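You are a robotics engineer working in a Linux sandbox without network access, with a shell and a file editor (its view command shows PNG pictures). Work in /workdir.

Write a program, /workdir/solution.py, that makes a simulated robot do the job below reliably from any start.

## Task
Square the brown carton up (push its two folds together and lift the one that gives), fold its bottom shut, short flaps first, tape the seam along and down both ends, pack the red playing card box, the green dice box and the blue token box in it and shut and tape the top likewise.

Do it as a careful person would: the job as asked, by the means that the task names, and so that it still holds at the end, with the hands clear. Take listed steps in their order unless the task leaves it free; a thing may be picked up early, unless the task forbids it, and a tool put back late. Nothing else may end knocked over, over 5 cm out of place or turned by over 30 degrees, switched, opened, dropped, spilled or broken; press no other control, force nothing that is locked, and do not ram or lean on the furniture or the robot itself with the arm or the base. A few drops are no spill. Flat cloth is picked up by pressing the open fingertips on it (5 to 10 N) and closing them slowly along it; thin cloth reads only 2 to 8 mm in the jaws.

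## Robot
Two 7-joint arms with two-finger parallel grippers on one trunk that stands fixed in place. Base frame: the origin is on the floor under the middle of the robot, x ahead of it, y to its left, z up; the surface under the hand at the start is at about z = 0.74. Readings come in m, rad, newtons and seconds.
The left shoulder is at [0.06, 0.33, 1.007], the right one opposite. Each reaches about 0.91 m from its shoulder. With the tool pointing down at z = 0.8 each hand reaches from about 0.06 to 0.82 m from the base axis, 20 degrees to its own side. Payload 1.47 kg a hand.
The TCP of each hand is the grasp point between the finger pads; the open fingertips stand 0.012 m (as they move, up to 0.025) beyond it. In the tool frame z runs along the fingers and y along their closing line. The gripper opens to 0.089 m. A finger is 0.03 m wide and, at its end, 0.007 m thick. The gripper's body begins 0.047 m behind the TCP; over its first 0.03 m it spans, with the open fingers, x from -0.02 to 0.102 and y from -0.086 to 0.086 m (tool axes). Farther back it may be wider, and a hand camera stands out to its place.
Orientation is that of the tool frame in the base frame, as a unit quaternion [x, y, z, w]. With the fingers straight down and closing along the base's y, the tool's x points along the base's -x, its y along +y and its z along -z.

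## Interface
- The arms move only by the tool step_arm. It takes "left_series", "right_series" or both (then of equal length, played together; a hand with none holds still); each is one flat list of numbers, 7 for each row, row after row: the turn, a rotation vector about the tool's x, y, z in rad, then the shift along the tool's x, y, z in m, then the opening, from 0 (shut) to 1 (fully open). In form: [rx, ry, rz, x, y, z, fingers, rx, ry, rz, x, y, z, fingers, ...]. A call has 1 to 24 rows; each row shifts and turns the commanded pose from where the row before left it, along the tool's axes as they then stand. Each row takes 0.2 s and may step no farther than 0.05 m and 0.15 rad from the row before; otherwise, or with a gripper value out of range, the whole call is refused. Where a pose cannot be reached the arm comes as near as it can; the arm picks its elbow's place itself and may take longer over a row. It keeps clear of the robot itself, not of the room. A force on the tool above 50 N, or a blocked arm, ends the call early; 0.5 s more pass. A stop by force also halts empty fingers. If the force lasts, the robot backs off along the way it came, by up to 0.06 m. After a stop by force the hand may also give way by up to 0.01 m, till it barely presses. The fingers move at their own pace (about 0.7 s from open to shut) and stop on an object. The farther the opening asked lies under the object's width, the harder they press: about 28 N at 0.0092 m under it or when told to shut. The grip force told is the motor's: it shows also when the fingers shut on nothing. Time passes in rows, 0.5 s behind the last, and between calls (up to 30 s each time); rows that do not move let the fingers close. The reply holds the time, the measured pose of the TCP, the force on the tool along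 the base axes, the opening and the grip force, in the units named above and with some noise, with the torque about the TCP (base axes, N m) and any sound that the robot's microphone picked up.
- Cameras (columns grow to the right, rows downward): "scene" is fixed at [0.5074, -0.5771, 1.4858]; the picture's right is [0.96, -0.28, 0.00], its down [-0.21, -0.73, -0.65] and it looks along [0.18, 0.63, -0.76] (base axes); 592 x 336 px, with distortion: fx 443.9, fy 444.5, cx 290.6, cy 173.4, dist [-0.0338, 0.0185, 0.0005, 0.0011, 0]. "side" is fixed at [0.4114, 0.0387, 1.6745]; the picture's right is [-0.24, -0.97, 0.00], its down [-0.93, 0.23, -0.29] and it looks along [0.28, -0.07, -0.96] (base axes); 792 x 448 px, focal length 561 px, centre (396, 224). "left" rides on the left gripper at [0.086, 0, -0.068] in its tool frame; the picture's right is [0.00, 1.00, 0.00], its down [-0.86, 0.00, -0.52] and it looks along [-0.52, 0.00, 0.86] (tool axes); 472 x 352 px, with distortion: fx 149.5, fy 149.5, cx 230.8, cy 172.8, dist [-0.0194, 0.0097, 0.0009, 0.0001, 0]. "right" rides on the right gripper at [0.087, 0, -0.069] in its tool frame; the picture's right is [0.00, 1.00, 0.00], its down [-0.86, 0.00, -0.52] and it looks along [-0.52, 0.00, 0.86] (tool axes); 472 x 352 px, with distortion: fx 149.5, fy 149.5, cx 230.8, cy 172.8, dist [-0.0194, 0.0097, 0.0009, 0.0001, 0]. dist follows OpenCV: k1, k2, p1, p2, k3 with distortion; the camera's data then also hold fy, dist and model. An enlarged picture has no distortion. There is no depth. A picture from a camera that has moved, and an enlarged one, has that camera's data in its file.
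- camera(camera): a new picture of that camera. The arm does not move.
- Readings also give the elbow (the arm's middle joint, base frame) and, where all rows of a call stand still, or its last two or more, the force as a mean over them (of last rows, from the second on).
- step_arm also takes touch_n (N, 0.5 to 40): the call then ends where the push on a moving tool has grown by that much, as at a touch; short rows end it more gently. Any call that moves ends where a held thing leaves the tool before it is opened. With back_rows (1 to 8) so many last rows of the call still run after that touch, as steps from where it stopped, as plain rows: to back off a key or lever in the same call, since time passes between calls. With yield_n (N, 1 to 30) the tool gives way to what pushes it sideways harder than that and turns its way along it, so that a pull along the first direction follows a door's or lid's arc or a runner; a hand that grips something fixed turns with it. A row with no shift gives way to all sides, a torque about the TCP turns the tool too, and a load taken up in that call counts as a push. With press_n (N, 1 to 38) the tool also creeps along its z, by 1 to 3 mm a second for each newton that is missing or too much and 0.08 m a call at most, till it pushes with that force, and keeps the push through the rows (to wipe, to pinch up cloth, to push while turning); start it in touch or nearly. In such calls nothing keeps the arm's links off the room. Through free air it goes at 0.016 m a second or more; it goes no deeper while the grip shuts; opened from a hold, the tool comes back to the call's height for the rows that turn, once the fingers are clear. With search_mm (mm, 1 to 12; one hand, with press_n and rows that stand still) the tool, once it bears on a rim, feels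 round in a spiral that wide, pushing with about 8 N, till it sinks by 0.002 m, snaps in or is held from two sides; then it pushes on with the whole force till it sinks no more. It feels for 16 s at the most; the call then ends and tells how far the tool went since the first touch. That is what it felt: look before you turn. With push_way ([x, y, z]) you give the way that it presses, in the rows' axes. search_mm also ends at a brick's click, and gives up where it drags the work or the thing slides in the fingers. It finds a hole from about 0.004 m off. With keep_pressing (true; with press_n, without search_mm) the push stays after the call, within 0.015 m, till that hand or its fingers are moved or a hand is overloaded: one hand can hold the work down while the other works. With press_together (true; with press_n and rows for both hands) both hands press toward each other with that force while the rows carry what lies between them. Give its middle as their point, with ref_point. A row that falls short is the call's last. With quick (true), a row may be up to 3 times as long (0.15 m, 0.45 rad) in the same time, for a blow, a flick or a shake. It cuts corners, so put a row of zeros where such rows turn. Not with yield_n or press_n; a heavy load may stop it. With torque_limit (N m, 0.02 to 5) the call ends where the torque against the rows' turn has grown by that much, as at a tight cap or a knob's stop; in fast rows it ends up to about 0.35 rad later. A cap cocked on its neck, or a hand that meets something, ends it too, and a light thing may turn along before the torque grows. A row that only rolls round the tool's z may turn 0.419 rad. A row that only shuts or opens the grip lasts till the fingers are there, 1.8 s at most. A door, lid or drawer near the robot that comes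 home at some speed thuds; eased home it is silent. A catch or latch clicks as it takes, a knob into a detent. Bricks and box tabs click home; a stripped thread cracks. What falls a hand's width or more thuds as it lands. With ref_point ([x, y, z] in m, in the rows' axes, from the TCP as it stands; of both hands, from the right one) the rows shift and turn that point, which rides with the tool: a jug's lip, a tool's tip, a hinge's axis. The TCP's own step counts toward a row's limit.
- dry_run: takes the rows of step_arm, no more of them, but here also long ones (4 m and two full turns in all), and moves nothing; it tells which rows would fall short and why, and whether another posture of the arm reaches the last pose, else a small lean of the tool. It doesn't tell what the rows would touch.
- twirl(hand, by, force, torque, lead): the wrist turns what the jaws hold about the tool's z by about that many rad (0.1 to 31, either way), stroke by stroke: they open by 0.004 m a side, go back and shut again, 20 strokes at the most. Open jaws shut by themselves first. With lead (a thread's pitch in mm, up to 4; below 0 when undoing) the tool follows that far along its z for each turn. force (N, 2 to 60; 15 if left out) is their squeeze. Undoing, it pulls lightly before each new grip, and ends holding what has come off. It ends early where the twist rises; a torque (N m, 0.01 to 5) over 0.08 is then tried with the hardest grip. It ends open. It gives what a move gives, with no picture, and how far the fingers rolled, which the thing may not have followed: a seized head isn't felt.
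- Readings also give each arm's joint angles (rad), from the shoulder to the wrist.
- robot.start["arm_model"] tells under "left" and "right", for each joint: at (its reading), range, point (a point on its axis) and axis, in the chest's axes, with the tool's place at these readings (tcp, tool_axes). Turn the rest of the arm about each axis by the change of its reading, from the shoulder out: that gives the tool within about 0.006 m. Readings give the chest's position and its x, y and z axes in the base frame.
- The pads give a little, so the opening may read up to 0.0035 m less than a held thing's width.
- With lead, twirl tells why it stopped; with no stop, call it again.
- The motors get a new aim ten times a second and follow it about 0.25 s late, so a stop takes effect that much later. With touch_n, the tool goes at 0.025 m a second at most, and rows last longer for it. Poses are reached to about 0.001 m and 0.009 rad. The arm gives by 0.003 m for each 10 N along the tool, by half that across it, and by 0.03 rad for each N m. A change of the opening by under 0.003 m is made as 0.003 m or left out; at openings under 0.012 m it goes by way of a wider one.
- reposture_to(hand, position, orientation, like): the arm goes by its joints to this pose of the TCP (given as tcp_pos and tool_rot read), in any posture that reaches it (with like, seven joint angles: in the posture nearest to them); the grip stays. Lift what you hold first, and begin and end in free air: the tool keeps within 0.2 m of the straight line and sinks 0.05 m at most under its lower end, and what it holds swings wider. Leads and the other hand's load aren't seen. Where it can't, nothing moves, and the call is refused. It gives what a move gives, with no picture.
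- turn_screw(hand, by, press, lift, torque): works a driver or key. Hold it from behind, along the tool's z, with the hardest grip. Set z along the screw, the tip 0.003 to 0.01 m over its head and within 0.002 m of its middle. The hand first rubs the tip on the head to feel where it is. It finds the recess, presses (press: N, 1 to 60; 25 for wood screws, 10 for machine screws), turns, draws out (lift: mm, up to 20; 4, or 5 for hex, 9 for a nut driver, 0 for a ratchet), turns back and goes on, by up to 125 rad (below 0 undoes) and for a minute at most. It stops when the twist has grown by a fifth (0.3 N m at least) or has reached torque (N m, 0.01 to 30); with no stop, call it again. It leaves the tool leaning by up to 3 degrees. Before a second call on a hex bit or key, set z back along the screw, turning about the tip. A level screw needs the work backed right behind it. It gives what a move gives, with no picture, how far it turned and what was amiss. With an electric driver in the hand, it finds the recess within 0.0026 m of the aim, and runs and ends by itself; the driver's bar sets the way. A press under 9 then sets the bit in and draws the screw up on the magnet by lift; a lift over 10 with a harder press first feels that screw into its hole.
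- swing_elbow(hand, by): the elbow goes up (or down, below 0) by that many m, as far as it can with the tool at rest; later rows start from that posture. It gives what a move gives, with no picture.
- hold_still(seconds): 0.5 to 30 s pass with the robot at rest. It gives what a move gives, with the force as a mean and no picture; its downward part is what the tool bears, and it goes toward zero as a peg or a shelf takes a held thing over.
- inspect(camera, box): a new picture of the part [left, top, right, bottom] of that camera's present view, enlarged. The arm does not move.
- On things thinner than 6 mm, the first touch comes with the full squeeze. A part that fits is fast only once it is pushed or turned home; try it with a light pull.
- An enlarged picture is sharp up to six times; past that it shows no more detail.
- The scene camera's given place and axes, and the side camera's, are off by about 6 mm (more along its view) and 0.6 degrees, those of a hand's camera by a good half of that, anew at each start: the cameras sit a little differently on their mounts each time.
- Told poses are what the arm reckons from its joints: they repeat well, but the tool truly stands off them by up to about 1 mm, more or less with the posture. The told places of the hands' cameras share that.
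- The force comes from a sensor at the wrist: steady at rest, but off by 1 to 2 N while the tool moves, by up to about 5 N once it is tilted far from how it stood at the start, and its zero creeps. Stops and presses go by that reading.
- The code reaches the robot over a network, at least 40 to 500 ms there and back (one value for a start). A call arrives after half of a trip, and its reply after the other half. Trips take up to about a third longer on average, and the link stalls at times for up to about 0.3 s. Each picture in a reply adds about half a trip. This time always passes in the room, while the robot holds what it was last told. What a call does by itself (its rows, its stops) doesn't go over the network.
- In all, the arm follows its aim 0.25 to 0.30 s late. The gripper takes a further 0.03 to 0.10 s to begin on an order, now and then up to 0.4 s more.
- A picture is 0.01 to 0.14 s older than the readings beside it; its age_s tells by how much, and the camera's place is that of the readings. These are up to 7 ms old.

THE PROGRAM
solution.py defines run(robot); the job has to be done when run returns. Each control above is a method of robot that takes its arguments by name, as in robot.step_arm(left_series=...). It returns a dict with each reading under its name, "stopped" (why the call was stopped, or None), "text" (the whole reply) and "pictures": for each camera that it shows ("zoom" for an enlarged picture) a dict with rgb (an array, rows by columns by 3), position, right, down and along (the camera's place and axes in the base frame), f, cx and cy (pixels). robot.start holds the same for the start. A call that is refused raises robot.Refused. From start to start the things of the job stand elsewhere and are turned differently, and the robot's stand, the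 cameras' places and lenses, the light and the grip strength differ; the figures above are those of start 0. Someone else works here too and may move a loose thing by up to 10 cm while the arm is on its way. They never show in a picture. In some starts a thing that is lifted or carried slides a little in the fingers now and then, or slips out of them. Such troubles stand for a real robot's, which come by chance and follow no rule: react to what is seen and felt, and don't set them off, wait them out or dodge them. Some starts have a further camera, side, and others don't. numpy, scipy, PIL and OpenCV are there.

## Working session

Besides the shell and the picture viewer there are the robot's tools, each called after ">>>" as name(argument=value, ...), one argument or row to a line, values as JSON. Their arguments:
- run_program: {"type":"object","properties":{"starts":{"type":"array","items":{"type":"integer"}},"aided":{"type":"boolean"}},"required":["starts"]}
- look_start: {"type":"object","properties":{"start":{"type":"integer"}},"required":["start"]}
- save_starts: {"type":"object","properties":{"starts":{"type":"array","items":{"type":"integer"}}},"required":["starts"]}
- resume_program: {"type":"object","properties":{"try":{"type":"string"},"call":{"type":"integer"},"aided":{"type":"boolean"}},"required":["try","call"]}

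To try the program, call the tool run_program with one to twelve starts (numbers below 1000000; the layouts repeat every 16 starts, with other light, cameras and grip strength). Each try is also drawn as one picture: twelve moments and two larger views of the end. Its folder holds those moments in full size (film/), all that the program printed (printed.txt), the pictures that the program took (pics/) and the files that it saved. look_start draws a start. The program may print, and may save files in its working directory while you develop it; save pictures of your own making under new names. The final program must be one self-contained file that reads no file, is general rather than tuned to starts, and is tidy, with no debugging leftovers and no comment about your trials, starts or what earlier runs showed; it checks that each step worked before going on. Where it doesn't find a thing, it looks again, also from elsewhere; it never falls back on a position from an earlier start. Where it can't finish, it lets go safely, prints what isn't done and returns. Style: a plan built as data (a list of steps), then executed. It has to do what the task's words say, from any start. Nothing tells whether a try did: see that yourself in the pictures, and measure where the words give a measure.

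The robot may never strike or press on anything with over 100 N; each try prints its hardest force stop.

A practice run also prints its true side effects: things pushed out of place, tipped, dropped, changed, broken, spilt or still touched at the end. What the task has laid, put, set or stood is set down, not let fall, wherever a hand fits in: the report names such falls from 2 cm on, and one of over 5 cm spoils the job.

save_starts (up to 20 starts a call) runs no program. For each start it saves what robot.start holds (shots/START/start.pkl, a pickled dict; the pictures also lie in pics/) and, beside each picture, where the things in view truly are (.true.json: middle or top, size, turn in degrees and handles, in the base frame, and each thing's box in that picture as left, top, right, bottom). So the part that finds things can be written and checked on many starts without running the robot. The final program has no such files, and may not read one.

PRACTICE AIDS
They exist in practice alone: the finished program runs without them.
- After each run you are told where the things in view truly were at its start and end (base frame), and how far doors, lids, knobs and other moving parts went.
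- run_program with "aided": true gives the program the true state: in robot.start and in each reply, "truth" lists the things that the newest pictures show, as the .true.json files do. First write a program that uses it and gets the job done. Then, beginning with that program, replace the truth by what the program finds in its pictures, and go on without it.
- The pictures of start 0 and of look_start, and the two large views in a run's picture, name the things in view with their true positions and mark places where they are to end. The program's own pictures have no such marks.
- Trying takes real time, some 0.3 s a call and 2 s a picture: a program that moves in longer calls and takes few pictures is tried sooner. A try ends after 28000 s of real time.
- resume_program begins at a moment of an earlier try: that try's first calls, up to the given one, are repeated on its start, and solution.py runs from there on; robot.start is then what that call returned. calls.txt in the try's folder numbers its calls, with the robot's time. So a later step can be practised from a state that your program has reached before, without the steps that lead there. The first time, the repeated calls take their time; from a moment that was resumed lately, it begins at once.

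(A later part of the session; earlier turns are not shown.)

```bash
cd /workdir; ls; ls src dev; wc -l src/*; cat dev/x_carry.py; cat dev/build.py
```

```text
dev
m.png
m1.png
m2.png
m_scene0.png
m_scene1.png
m_side0.png
m_side1.png
m_side2.png
m_side3.png
pics
runs
shots
solution.py
src
start0
dev:
__pycache__
all.sh
brief.py
build.py
cal.pkl
e1.py
e2.py
e3.py
e4.py
e5.py
e6.py
e7.py
ed.py
fake.py
flats.py
gunheld.py
gunmap.py
harness.py
held.py
kin.py
layouts.pkl
layouts.py
lib.py
mont.py
off.py
pics.py
plot.py
seams.py
seeks.py
sights.py
sk.py
solution_066.py
solution_070.py
solution_074.py
solution_075.py
solution_078.py
src_065_ok
src_066_ok
src_070
src_074
src_075
src_078
src_ctx10_start
src_ctx7_start
src_ctx8_start
src_ctx9_start
st
strip.py
t2.py
t3.py
t4.py
t5.py
t_b.py
t_col.py
t_flip.py
t_gw.py
t_j7.py
t_m.py
t_s2.py
t_show.py
t_tape.py
trace.py
truth.py
vis.py
why.py
x_a.py
x_carry.py
x_drop.py
x_lost.py
x_slid.py
x_slide.py
x_sq.py
x_survey.py

src:
a_base.py
b_shapes.py
c_sight.py
d_survey.py
e_rig.py
f_paths.py
g_bench.py
h_room.py
i_flat.py
j_fold.py
k_tape.py
l_pack.py
z_plan.py
   288 src/a_base.py
   141 src/b_shapes.py
   226 src/c_sight.py
    91 src/d_survey.py
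   207 src/e_rig.py
   168 src/f_paths.py
   235 src/g_bench.py
    90 src/h_room.py
   109 src/i_flat.py
   118 src/j_fold.py
   229 src/k_tape.py
   191 src/l_pack.py
    91 src/z_plan.py
  2184 total
def run(robot):
    bench=Bench(Rig(robot)); rig=bench.rig; BENCH[0]=bench
    rig.aim['right']=rig.aim['right'].opened(0.); rig.holding['right']='gun'
    gun,carton=Place(*eval(CFG['gun'])),Place(*eval(CFG['carton']))
    around=stood(carton_blocks('on flaps',90,np.array([42,87,42,87.]),0),carton)
    rig.shift('right',.06*Z,step=.006); way=gun_way(gun,carton,around)
    for k in range(int(CFG['n'])):
        try: rig.move(step=float(CFG['step']),turn=float(CFG['turn']),right=way[::-1] if k%2 else way)
        except Failure as e: print(k,e,rig.reading['stopped']); break
        r=rig.call('camera',camera='right'); T=fresh(1).get('red tape gun'); p=rig.measured('right')
        print(k,T and np.round(1e3*(GUN_GRASP.rot@((T['centre']-p.pos)@p.rot)+GUN_GRASP.pos-(TABLE+GUN_MIDDLE)*Z)).astype(int),'%.0f'%rig.reading['right_grasp_force'],end='; ')
_init=Rig.__init__
def _init2(s,robot):
    st=dict(robot.start); st['pictures']={h:robot.camera(camera=h)['pictures'][h] for h in HANDS}
    st['arm_model']=pickle.load(open(sorted(glob.glob('/workdir/shots/*/start.pkl'))[0],'rb'))['arm_model']; st.setdefault('chest position',[0,0,1.007])
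    _init(s,type('R',(),dict(start=st,Refused=robot.Refused))); s.robot=robot
Rig.__init__=_init2
"""usage: build.py [final] | [scratch.py] [key=value ...]   -> /workdir/solution.py"""
import sys,glob
src=''.join(open(f).read() for f in sorted(glob.glob('/workdir/src/*.py')))
args=sys.argv[1:]
if args!=['final']:
    cfg=dict(a.split('=',1) for a in args if '=' in a)
    src+='\n\nCFG=%r\n'%cfg+open('/workdir/dev/harness.py').read()
    for a in args:
        if '=' not in a: src+='\n'+open('/workdir/dev/'+a).read()
open('/workdir/solution.py','w').write(src); compile(src,'solution.py','exec')
```

```bash
cd /workdir; cat src/k_tape.py; cat src/e_rig.py
```

```text
# ---------------------------------------------------------------------------- steps: taping

ON_END, ON_LID = END + ROLLER_RADIUS, ROLLER_RADIUS
# The roller's way: along, height, the gun's lean, and which way the surface faces (None round a corner).
STRIP_START = [(ON_END, -0.065, 5, 90), (ON_END, -0.036, 5, 90), (ON_END, -0.008, 5, 90), (ON_END, 0.002, 5, None),
               (0.108, 0.012, 5, None), (0.093, ON_LID + 0.003, 5, None), (0.093, ON_LID, 5, 0), (0.07, ON_LID, 5, 0),
               (0.045, ON_LID, 5, 0)]
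STRIP_REST = [(0.02, ON_LID, 10, 0), (-0.005, ON_LID, 12, 0), (-0.03, ON_LID, 18, 0), (-0.055, ON_LID, 28, 0),
              (-0.078, ON_LID, 38, 0), (-0.095, ON_LID, 46, 0), (-0.111, 0.009, 49, None), (-ON_END - 0.004, -0.002, 49, None),
              (-ON_END - 0.004, -0.01, 49, None)]
STRIP_END = [(-ON_END, height, 49, -90) for height in (-0.01, -0.03, -0.05, -0.067)]
ROLLER_FORCE = 6.5


def strip_way(bench):
    return [taping(bench.carton, bench.stance, GUN_HELD, *where) for *where, _ in STRIP_START + STRIP_REST + STRIP_END]


def way_to_carton(bench):
    return gun_way(bench.places["gun"], bench.carton, bench.others("gun"))


def gun_in_hand(bench):
    """How the gun hangs in the fingers. None if they have slid toward the tail of its handle."""
    with suppress(Failure):
        return bench.in_hand("right", GUN_GRASP, 0.68 - 0.03 * bench.attempt)
    bench.rig.lost.add("gun")
    return None


def seize_handle(bench, name, pose):
    rig = bench.rig
    rig.settle("right")
    if rig.move(step=0.01, touch=10, right=pose):
        raise Failure("the hand meets something above the handle")
    rig.seize("right", name, 0.0)
    if abs(rig.width("right") - 0.022) > 0.004:
        rig.holding["right"] = None
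        raise Failure("it is not the handle that is between the fingers")


def hang_gun(bench):
    """Lifts the fallen gun by the tail of its handle, which pivots in the fingers till the gun hangs."""
    rig, arm, side = bench.rig, bench.rig.arms["right"], -1 if bench.tipped["gun"] else 1

    def lifting(angle, grip=0.0):  # the hand's camera stays above the gun, where there is room
        return on_tail(bench.places["gun"], side, angle, min(side, 0) * 30 * cos(angle), grip)

    bench.step_aside("right")
    rig.approach(right=[arm.lifted(on_tail(bench.places["gun"], side, 35, 0), 0.3), lifting(0), arm.within_reach(lifting(90))])
    if not bench.sight("gun", "right"):
        raise Failure("the tape gun is not where it was")
    rig.move(right=arm.lifted(lifting(0, 0.45), 0.2))
    seize_handle(bench, "tail", lifting(0, 0.45))
    rig.move(step=0.012, right=[arm.within_reach(lifting(angle)) for angle in range(15, 91, 15)])


def lay_gun(bench):
    """Sets the nose of the hanging gun down at its home, and lowers the handle so that the gun lies on its right side."""
    rig, arm = bench.rig, bench.rig.arms["right"]
    laying = [on_tail(bench.home.shifted(-0.06), 1, angle, 46) for angle in range(90, 0, -15)]
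    passing = np.linspace(rig.aim["right"].pos, laying[0].pos) * (1, 1, 0) + (TABLE + 0.08) * Z
    height = 0.37 if clearance(passing, bench.blocks("carton")) > 0.12 else 0.33 + bench.top
    rig.rise(height, ["right"], step=0.015)
    way = arm.way_round(rig.aim["right"], arm.lifted(laying[0], height))
    rig.move(step=0.02, turn=0.08, right=[*way, laying[0].moved(0.04 * Z)])
    rig.move(step=0.004, touch=2, right=laying[0])
    slack = rig.aim["right"].pos - laying[0].pos
    rig.move(step=0.008, right=[pose.moved(slack) for pose in laying])
    rig.move(step=0.004, touch=12, right=on_tail(bench.home, 1, 3, 46))  # the nose slides home
    rig.lower("right", on_tail(bench.home, 1, 0, 46), 0.55)
    rig.move(step=0.02, right=on_gun(bench.home, 0.14))
    bench.places["gun"] = bench.home


def recover_gun(bench):
    """Checks that the gun lies at its home, and brings it there if it does not."""
    for _ in range(3):
        if bench.rig.holding["right"]:
            lay_gun(bench)
        if not bench.sight("gun", "right"):
            bench.seek(["gun"])
        place, home = bench.places["gun"], bench.home
        if not bench.tipped["gun"] and place.distance(home) < 0.035 and abs(wrap(place.yaw - home.yaw)) < 20:
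            return
        hang_gun(bench)
    raise Failure("the tape gun does not lie at its home")


def take_gun(bench):
    rig = bench.rig
    if rig.holding["right"] == "gun":
        return
    if "gun" in rig.lost:
        recover_gun(bench)
    rig.rise(FREE_AIR, ["right"])
    place = bench.places["gun"]
    onward = way_to_carton(bench) + ([] if bench.attempt % 2 else strip_way(bench))
    rig.approach(right=[on_gun(place, 0.28), on_gun(place), *onward])
    rig.move(right=on_gun(place, 0.14))
    if not bench.sight("gun", "right"):
        bench.seek(["gun"])
        raise Failure("the tape gun is not where it was")
    if "gun" not in rig.lost:
        bench.home = bench.places["gun"]
    rig.move(right=on_gun(bench.places["gun"], 0.07))
    bench.confirm("gun", ["right"])
    seize_handle(bench, "gun", on_gun(bench.places["gun"]))
    rig.shift("right", 0.06 * Z, step=0.006)
    rig.move(right=way_to_carton(bench))


def tape(bench):
    """With the left hand holding the flaps down, rolls one strip up the right end, along the seam and down the left end."""
    take_gun(bench)
    rig, stance = bench.rig, bench.stance
    ready = way_to_carton(bench)[-1]
    rig.rise(ready.pos[2] - TABLE, ["right"])
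    rig.approach((-5, 65), right=[ready, *strip_way(bench)])
    place = bench.view_carton(["left"])
    held, push = gun_in_hand(bench), ROLLER_FORCE
    if not held:
        return_gun(bench)
        raise Failure("the tape gun has slid in the fingers")

    def gun(*where):
        return taping(place, stance, held, *where)

    def left(hold, grip, gap):
        return on_lid(place, stance, *hold, grip, gap)

    def roll_along(way):
        nonlocal push
        for *where, facing in way:
            if facing is None:
                rig.move(step=0.007, right=gun(*where))
                push = ROLLER_FORCE
                continue
            for _ in range(4):
                rig.move(step=0.007, turn=0.06, rest=2, right=gun(*where, facing, push))
                missing = ROLLER_FORCE - rig.force("right") @ (Z * cos(facing) + place.along * sin(facing))
                push += np.clip(0.8 * missing, -5, 5)
                if missing < 2:
                    break
            else:
                raise Failure("the roller does not bear on the carton")

    rig.approach((25, 85), left=[left(SEAM_HOLD, 0.75, 0.12), left(SEAM_HOLD, 0, 0), left(SIDE_HOLD, 0, 0)])
    bench.confirm("carton", ["left"])
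    rig.move(rest=2, left=left(SEAM_HOLD, 0.75, 0.05))
    rig.tare("left")
    rig.move(step=0.005, left=[left(SEAM_HOLD, grip, gap) for grip, gap in ((0.65, 0.02), (0.5, 0), (0.3, -0.003))])
    rig.bear(lambda gap: {"left": left(SEAM_HOLD, 0.2, gap)}, -0.009, 17, -0.02)
    rig.move(rest=2, right=[gun(ON_END + 0.035, -0.04, 5), gun(ON_END + 0.015, -0.062, 5)])
    rig.tare("right")
    rig.sounds.clear()
    roll_along(STRIP_START)
    if "rip" not in rig.sounds:
        raise Failure("the tape has not taken hold")
    bench.doubts, bench.angles[:] = [bench.state], 90
    rig.move(step=0.02, rest=2, left=[left(SEAM_HOLD, 0.3, 0.025), left(SIDE_HOLD, 0.0, 0.025), left(SIDE_HOLD, 0.0, 0.008)])
    rig.tare("left")
    rig.bear(lambda gap: {"left": left(SIDE_HOLD, 0.0, gap)}, -0.009, 21, -0.022)
    roll_along(STRIP_REST)
    rig.tare("right")
    roll_along(STRIP_END)
    for lean in (43, 39, 35, 31):  # till the blade has cut the tape
        if [sound for sound in rig.sounds if sound in ("rip", "snap")][-1:] == ["rip"]:
            rig.move(step=0.005, turn=0.05, rest=2, right=gun(*STRIP_END[-1][:2], lean, -90, push))
    rig.move(step=0.006, right=gun(-ON_END - 0.02, -0.066, 35))
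    rig.move(left=[left(SIDE_HOLD, 0.0, 0.02), left(SIDE_HOLD, 0.0, 0.04).moved(0.03 * place.across)])
    rig.move(step=0.025, right=[gun(-ON_END - 0.02, 0.06, 25), gun(0.0, 0.06, 10), ready.moved((bench.top - 0.02) * Z), ready])
    bench.view_carton(["left"])
    if not bench.taped:
        raise Failure("the flaps have sprung open")


def carry_gun_home(bench):
    """Takes the gun back the way it came and lays it down. One that has slid hangs lower and reaches farther ahead."""
    rig, home = bench.rig, bench.home
    bench.places["gun"] = home
    sag = 0.0 if gun_in_hand(bench) else 0.1
    way = [pose.moved(sag * Z) for pose in way_to_carton(bench)]
    way = way[np.argmax([np.sum(pose.rot * rig.aim["right"].rot) for pose in way])::-1]
    rig.rise(way[0].pos[2] - TABLE, ["right"])
    rig.approach(right=way + [on_gun(home)])
    rig.move(right=way)
    rig.settle("right")
    rig.lost.discard("gun")
    held = gun_in_hand(bench)
    laid = carrying(held, home.at(), home.axes) if held else on_gun(home.shifted(-0.05), grip=0.0)
    rig.move(step=0.005, touch=12, right=laid.moved(0.01 * Z))  # a drooping nose touches first
    rig.lower("right", laid, GUN_GRASP.grip)
    rig.move(step=0.02, right=on_gun(home, 0.14))


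def return_gun(bench):
    rig = bench.rig
    if rig.holding["right"] == "gun":
        carry_gun_home(bench)
    recover_gun(bench)
    rig.rise(FREE_AIR, ["right"])
    rig.approach(right=[beside(bench.carton, FREE_AIR)["right"]])


def seam_is_taped(bench):
    """Compares the colour on the seam with the board's beside it, along the lid and down both ends."""
    run, across = np.meshgrid(np.linspace(-0.135, 0.135, 55), (-0.017, 0.017, -0.031, 0.031))
    height = MIDDLE[bench.stance] + LID - np.maximum(abs(run) - END, 0)
    points = bench.carton.world(np.dstack([np.clip(run, -END, END), across, height])).reshape(-1, 3)
    covered = False
    for hand in HANDS:
        view = bench.rig.picture(hand, points, 0.02)
        tones = view.tones_at(points).reshape(*run.shape, 3) * EDGE_WEIGHTS
        seen = view.shows(points, bench.blocks("carton")).reshape(run.shape).all(0)
        covered |= seen & (np.linalg.norm(tones[:2] - tones[2:], axis=-1).mean(0) > 0.11)
    return bench.taped and all(part.mean() > 0.5 for part in (covered[:5], covered[9:28], covered[28:-9], covered[-5:]))


def look_over(bench):
    """Looks at the seam from both ends, and lays another strip if a part of it is bare."""
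    empty_hands(bench)
    bench.view_carton()
    if not seam_is_taped(bench):
        tape(bench)
        return_gun(bench)
        raise Failure("a part of the seam was bare")


# ---------------------------------------------------------------------------- the robot

class Rig:
    """The robot: it takes its hands along paths of poses, and pictures with their cameras."""

    def __init__(self, robot):
        self.robot = robot
        self.troubles = (Failure, robot.Refused, ValueError)
        self.reading = dict(robot.start)
        self.arms = {hand: Arm(hand, robot.start["arm_model"][hand], np.array(robot.start["chest position"])) for hand in HANDS}
        self.aim = {hand: self.measured(hand, 1.0) for hand in HANDS}
        self.lens = {hand: View.of(robot.start["pictures"][hand]).placed(pose.rot.T, -pose.pos @ pose.rot)
                     for hand, pose in self.aim.items()}
        self.mount_error = {hand: np.zeros(6) for hand in HANDS}
        self.zero = {hand: np.zeros(3) for hand in HANDS}
        self.holding = dict.fromkeys(HANDS)
        self.lost = set()      # what has slipped in or from the fingers and is not yet set right
        self.sounds = []
        self.obstacles = list  # gives the blocks that the arms keep away from

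    def call(self, name, **arguments):
        reply = getattr(self.robot, name)(**arguments)
        self.reading.update(reply)
        for line in re.findall(r"heard: (.*)", reply["text"]):
            self.sounds += re.findall(r"\w+", line)
        return reply

    def measured(self, hand, grip=None):
        rot = Rotation.from_quat(self.reading[hand + "_tool_rot"]).as_matrix()
        return Pose(np.array(self.reading[hand + "_tcp_pos"]), rot, self.aim[hand].grip if grip is None else grip)

    def force(self, hand):
        return self.reading[hand + "_wrist_force"] - self.zero[hand]

    def tare(self, *hands):
        self.zero.update({hand: np.array(self.reading[hand + "_wrist_force"]) for hand in hands})

    def width(self, hand):
        return self.reading[hand + "_gripper_width"]

    def joints(self, hand):
        return np.array(self.reading[hand + "_joint angles"])

    def move(self, step=0.04, turn=0.13, rest=0, touch=None, **ways):
        """Takes hands through their poses, in time with each other. True where a touch ended the move."""
        ways = {hand: way if isinstance(way, list) else [way] for hand, way in ways.items()}
        return self.play({hand: path + path[-1:] * rest for hand, path in subdivided(self.aim, ways, step, turn).items()}, touch)

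    def play(self, paths, touch):
        arguments = {"touch_n": touch} if touch else {}
        while any(paths.values()):
            for hand, path in paths.items():
                rows = []
                for pose in path[:24]:
                    last, self.aim[hand] = self.aim[hand], pose
                    rows += [*turn_vector(last.rot.T @ pose.rot), *(pose.pos - last.pos) @ last.rot, pose.grip]
                arguments[hand + "_series"] = [float(number) for number in rows]
            reply = self.call("step_arm", **arguments)
            stop = reply["stopped"]
            if stop or "out of reach" in reply["text"]:
                self.aim.update({hand: self.measured(hand) for hand in paths})
                if not stop:
                    raise Failure("a hand cannot reach its place")
                if "held thing left" not in stop:
                    if touch and "as much as was asked" in stop:
                        return True
                    raise Failure("the arm was stopped: " + stop)
                self.check_holds()
                row = re.search(r"row (\d+)", stop)
                done = int(row.group(1)) if row else 24
                return self.move(step=0.02, touch=touch, **{hand: path[done:] or path[-1:] for hand, path in paths.items()})
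            self.check_holds()
            paths = {hand: path[24:] for hand, path in paths.items()}
        return False

    def check_holds(self):
        for hand, name in self.holding.items():
            if name and self.width(hand) < self.aim[hand].grip * FULL_OPENING + 0.0015:
                self.holding[hand] = None
                self.lost.add(name)
                raise Failure(f"the {TITLES[name]} is not between the fingers")

    def shift(self, hand, by, **options):
        return self.move(**{hand: self.aim[hand].moved(by)}, **options)

    def bear(self, poses_at, gaps, force, deepest):
        """Narrows a gap for each hand in `poses_at(gap)` until they push with a force. Returns these gaps."""
        outward = {hand: unit(pose.pos - poses_at(0)[hand].pos) for hand, pose in poses_at(0.01).items()}
        gaps, give, last = np.broadcast_to(gaps, len(outward)), 0.00045, None
        for _ in range(10):
            self.move(step=0.004, rest=2, **{hand: poses_at(gap)[hand] for hand, gap in zip(outward, gaps)})
            missing = force - np.array([self.force(hand) @ way for hand, way in outward.items()])
            if abs(missing.mean()) < 1.5:
                return gaps
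            if gaps.max() <= deepest and missing.mean() > 0:
                break
            if last and missing.mean() * last < 0:
                give /= 1 - missing.mean() / last
            gaps, last = np.maximum(gaps - np.clip(missing * give, -0.005, 0.005), deepest), missing.mean()
        raise Failure("the hands do not meet what they should press on")

    def grip(self, **openings):
        self.move(**{hand: self.aim[hand].opened(grip) for hand, grip in openings.items()})

    def seize(self, hand, name, grip):
        self.holding[hand] = name
        self.grip(**{hand: grip})

    def lower(self, hand, pose, opening, tolerance=0.018):
        """Lowers what a hand holds until it bears, which it should do near a pose, and opens the fingers."""
        self.move(step=0.004, touch=3, **{hand: pose.moved(-0.008 * Z)})
        if self.aim[hand].pos[2] > pose.pos[2] + tolerance:
            raise Failure(f"the {TITLES[self.holding[hand]]} meets something on its way down")
        self.holding[hand] = None
        self.grip(**{hand: opening})

    def back_off(self, hands):
        """Takes hands off what they press on and up into free air. They keep only what they are meant to hold."""
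        self.settle(*hands)
        poses = {}
        for hand in hands:
            pose, force = self.aim[hand], np.maximum(self.force(hand), (-np.inf, -np.inf, 0))
            caught = not self.holding[hand] and self.width(hand) > pose.grip * FULL_OPENING + 0.002
            poses[hand] = pose.moved(0.015 * force / max(np.linalg.norm(force), 5)).opened(1.0 if caught else pose.grip)
        self.move(step=0.004, **poses)
        self.rise(FREE_AIR, hands, step=0.015)

    def settle(self, *hands):
        """In free air: takes the measured pose as the start of the next move, which then makes up for any drift."""
        self.aim.update({hand: self.measured(hand) for hand in hands})

    def approach(self, elbow=(-12, 70), **ways):
        """In free air: takes hands to the first poses of their ways, in postures that suit the rest of these ways."""
        for hand, way in ways.items():
            free = FREE_AIR
            if self.holding[hand] == "gun":
                free += GUN_HANG
                self.ease_elbow(hand, way, elbow)
            arm, joints = self.arms[hand], self.joints(hand)
            high = arm.lifted(way[0] if len(ways) == 1 else way[0]._replace(pos=self.aim[hand].pos), free)
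            effort = partial(arm.effort, elbow=elbow, obstacles=self.obstacles())
            direct, anew = (subdivided({hand: start}, {hand: lead + way}, 0.08, 0.25)[hand]
                            for start, lead in ((self.aim[hand], arm.way_round(self.aim[hand], way[0])), (high, [])))
            options = [(effort(joints, direct), ())]
            if options[0][0] > 2:
                options += [(2 + effort(start, anew) + 0.15 * np.sum((start - joints)[:6] ** 2), tuple(start))
                            for swivel in np.linspace(elbow[0], elbow[1] - 10, 5) for start in arm.postures(high, swivel)]
            cost, start = min(options)
            if cost == np.inf:
                raise Failure("a hand cannot reach its place")
            if start:
                self.rise(free, ways)
                self.reposture(hand, high, np.array(start))
        self.move(**{hand: self.arms[hand].way_round(self.aim[hand], way[0]) for hand, way in ways.items()})
        self.settle(*ways)

    def ease_elbow(self, hand, way, elbow):
        """In free air: swings the elbow to where the arm follows a way with most ease, the hand staying where it is."""
        arm, pose = self.arms[hand], self.aim[hand]
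        path = subdivided({hand: pose}, {hand: way}, 0.08, 0.25)[hand]
        swung = [arm.solve(self.joints(hand), pose, swivel) for swivel in range(*elbow, 5)]
        best = min([self.joints(hand)] + [each for each in swung if each is not None and arm.room(each).min() > 0.12],
                   key=lambda each: arm.effort(each, path, elbow, self.obstacles()))
        if np.abs(best - self.joints(hand)).max() > 0.1:
            self.reposture(hand, pose, best)

    def reposture(self, hand, pose, joints):
        """Goes to a pose by the joints, if need be in stages."""
        arm = self.arms[hand]
        start = self.joints(hand)
        for parts in (1, 2, 4):
            try:
                for share in np.arange(1, parts + 1) / parts:
                    like = start + share * (joints - start)
                    pos, rot = (pose.pos, pose.rot) if share == 1 else arm.forward(like)[:2]
                    pos = np.r_[pos[:2], max(pos[2], min(pose.pos[2], self.aim[hand].pos[2]))]
                    stop = self.call("reposture_to", hand=hand, position=pos.tolist(), like=like.tolist(),
                                     orientation=Rotation.from_matrix(rot).as_quat().tolist())["stopped"]
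                    self.settle(hand)
                    if stop:
                        raise Failure("the arm was stopped: " + stop)
                return
            except self.robot.Refused:
                start = self.joints(hand)
        raise Failure("the arm finds no way to its next posture")

    def rise(self, height, hands=HANDS, **options):
        """Takes hands straight up to a height over the table, if they are lower."""
        low = {hand: self.arms[hand].lifted(self.aim[hand], height) for hand in hands
               if self.aim[hand].pos[2] < TABLE + height - 0.01}
        if low:
            self.move(**low, **options)

    def picture(self, hand, points=None, margin=0.0):
        """A new picture from a hand's camera, enlarged to show the given points with a margin around them."""
        poses = {each: self.measured(each, self.width(each) / FULL_OPENING) for each in HANDS}
        lens = self.lens[hand].placed(poses[hand].rot, poses[hand].pos)
        low, high = np.zeros(2), lens.size
        if points is not None:
            pixels = lens.project(np.concatenate([points + margin * way for way in (X, Y, -X, -Y)]))
            low = np.clip(pixels.min(0) - 4, 0, lens.size - 60)
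            high = np.clip(pixels.max(0) + 4, low + 60, lens.size)
        view = View.of(self.call("inspect", camera=hand, box=[int(edge) for edge in (*low, *high)])["pictures"]["zoom"])
        view.in_the_way = [block for pose in poses.values() for block in hand_blocks(pose)[1:]]
        return corrected(view, poses[hand], self.mount_error[hand])
```

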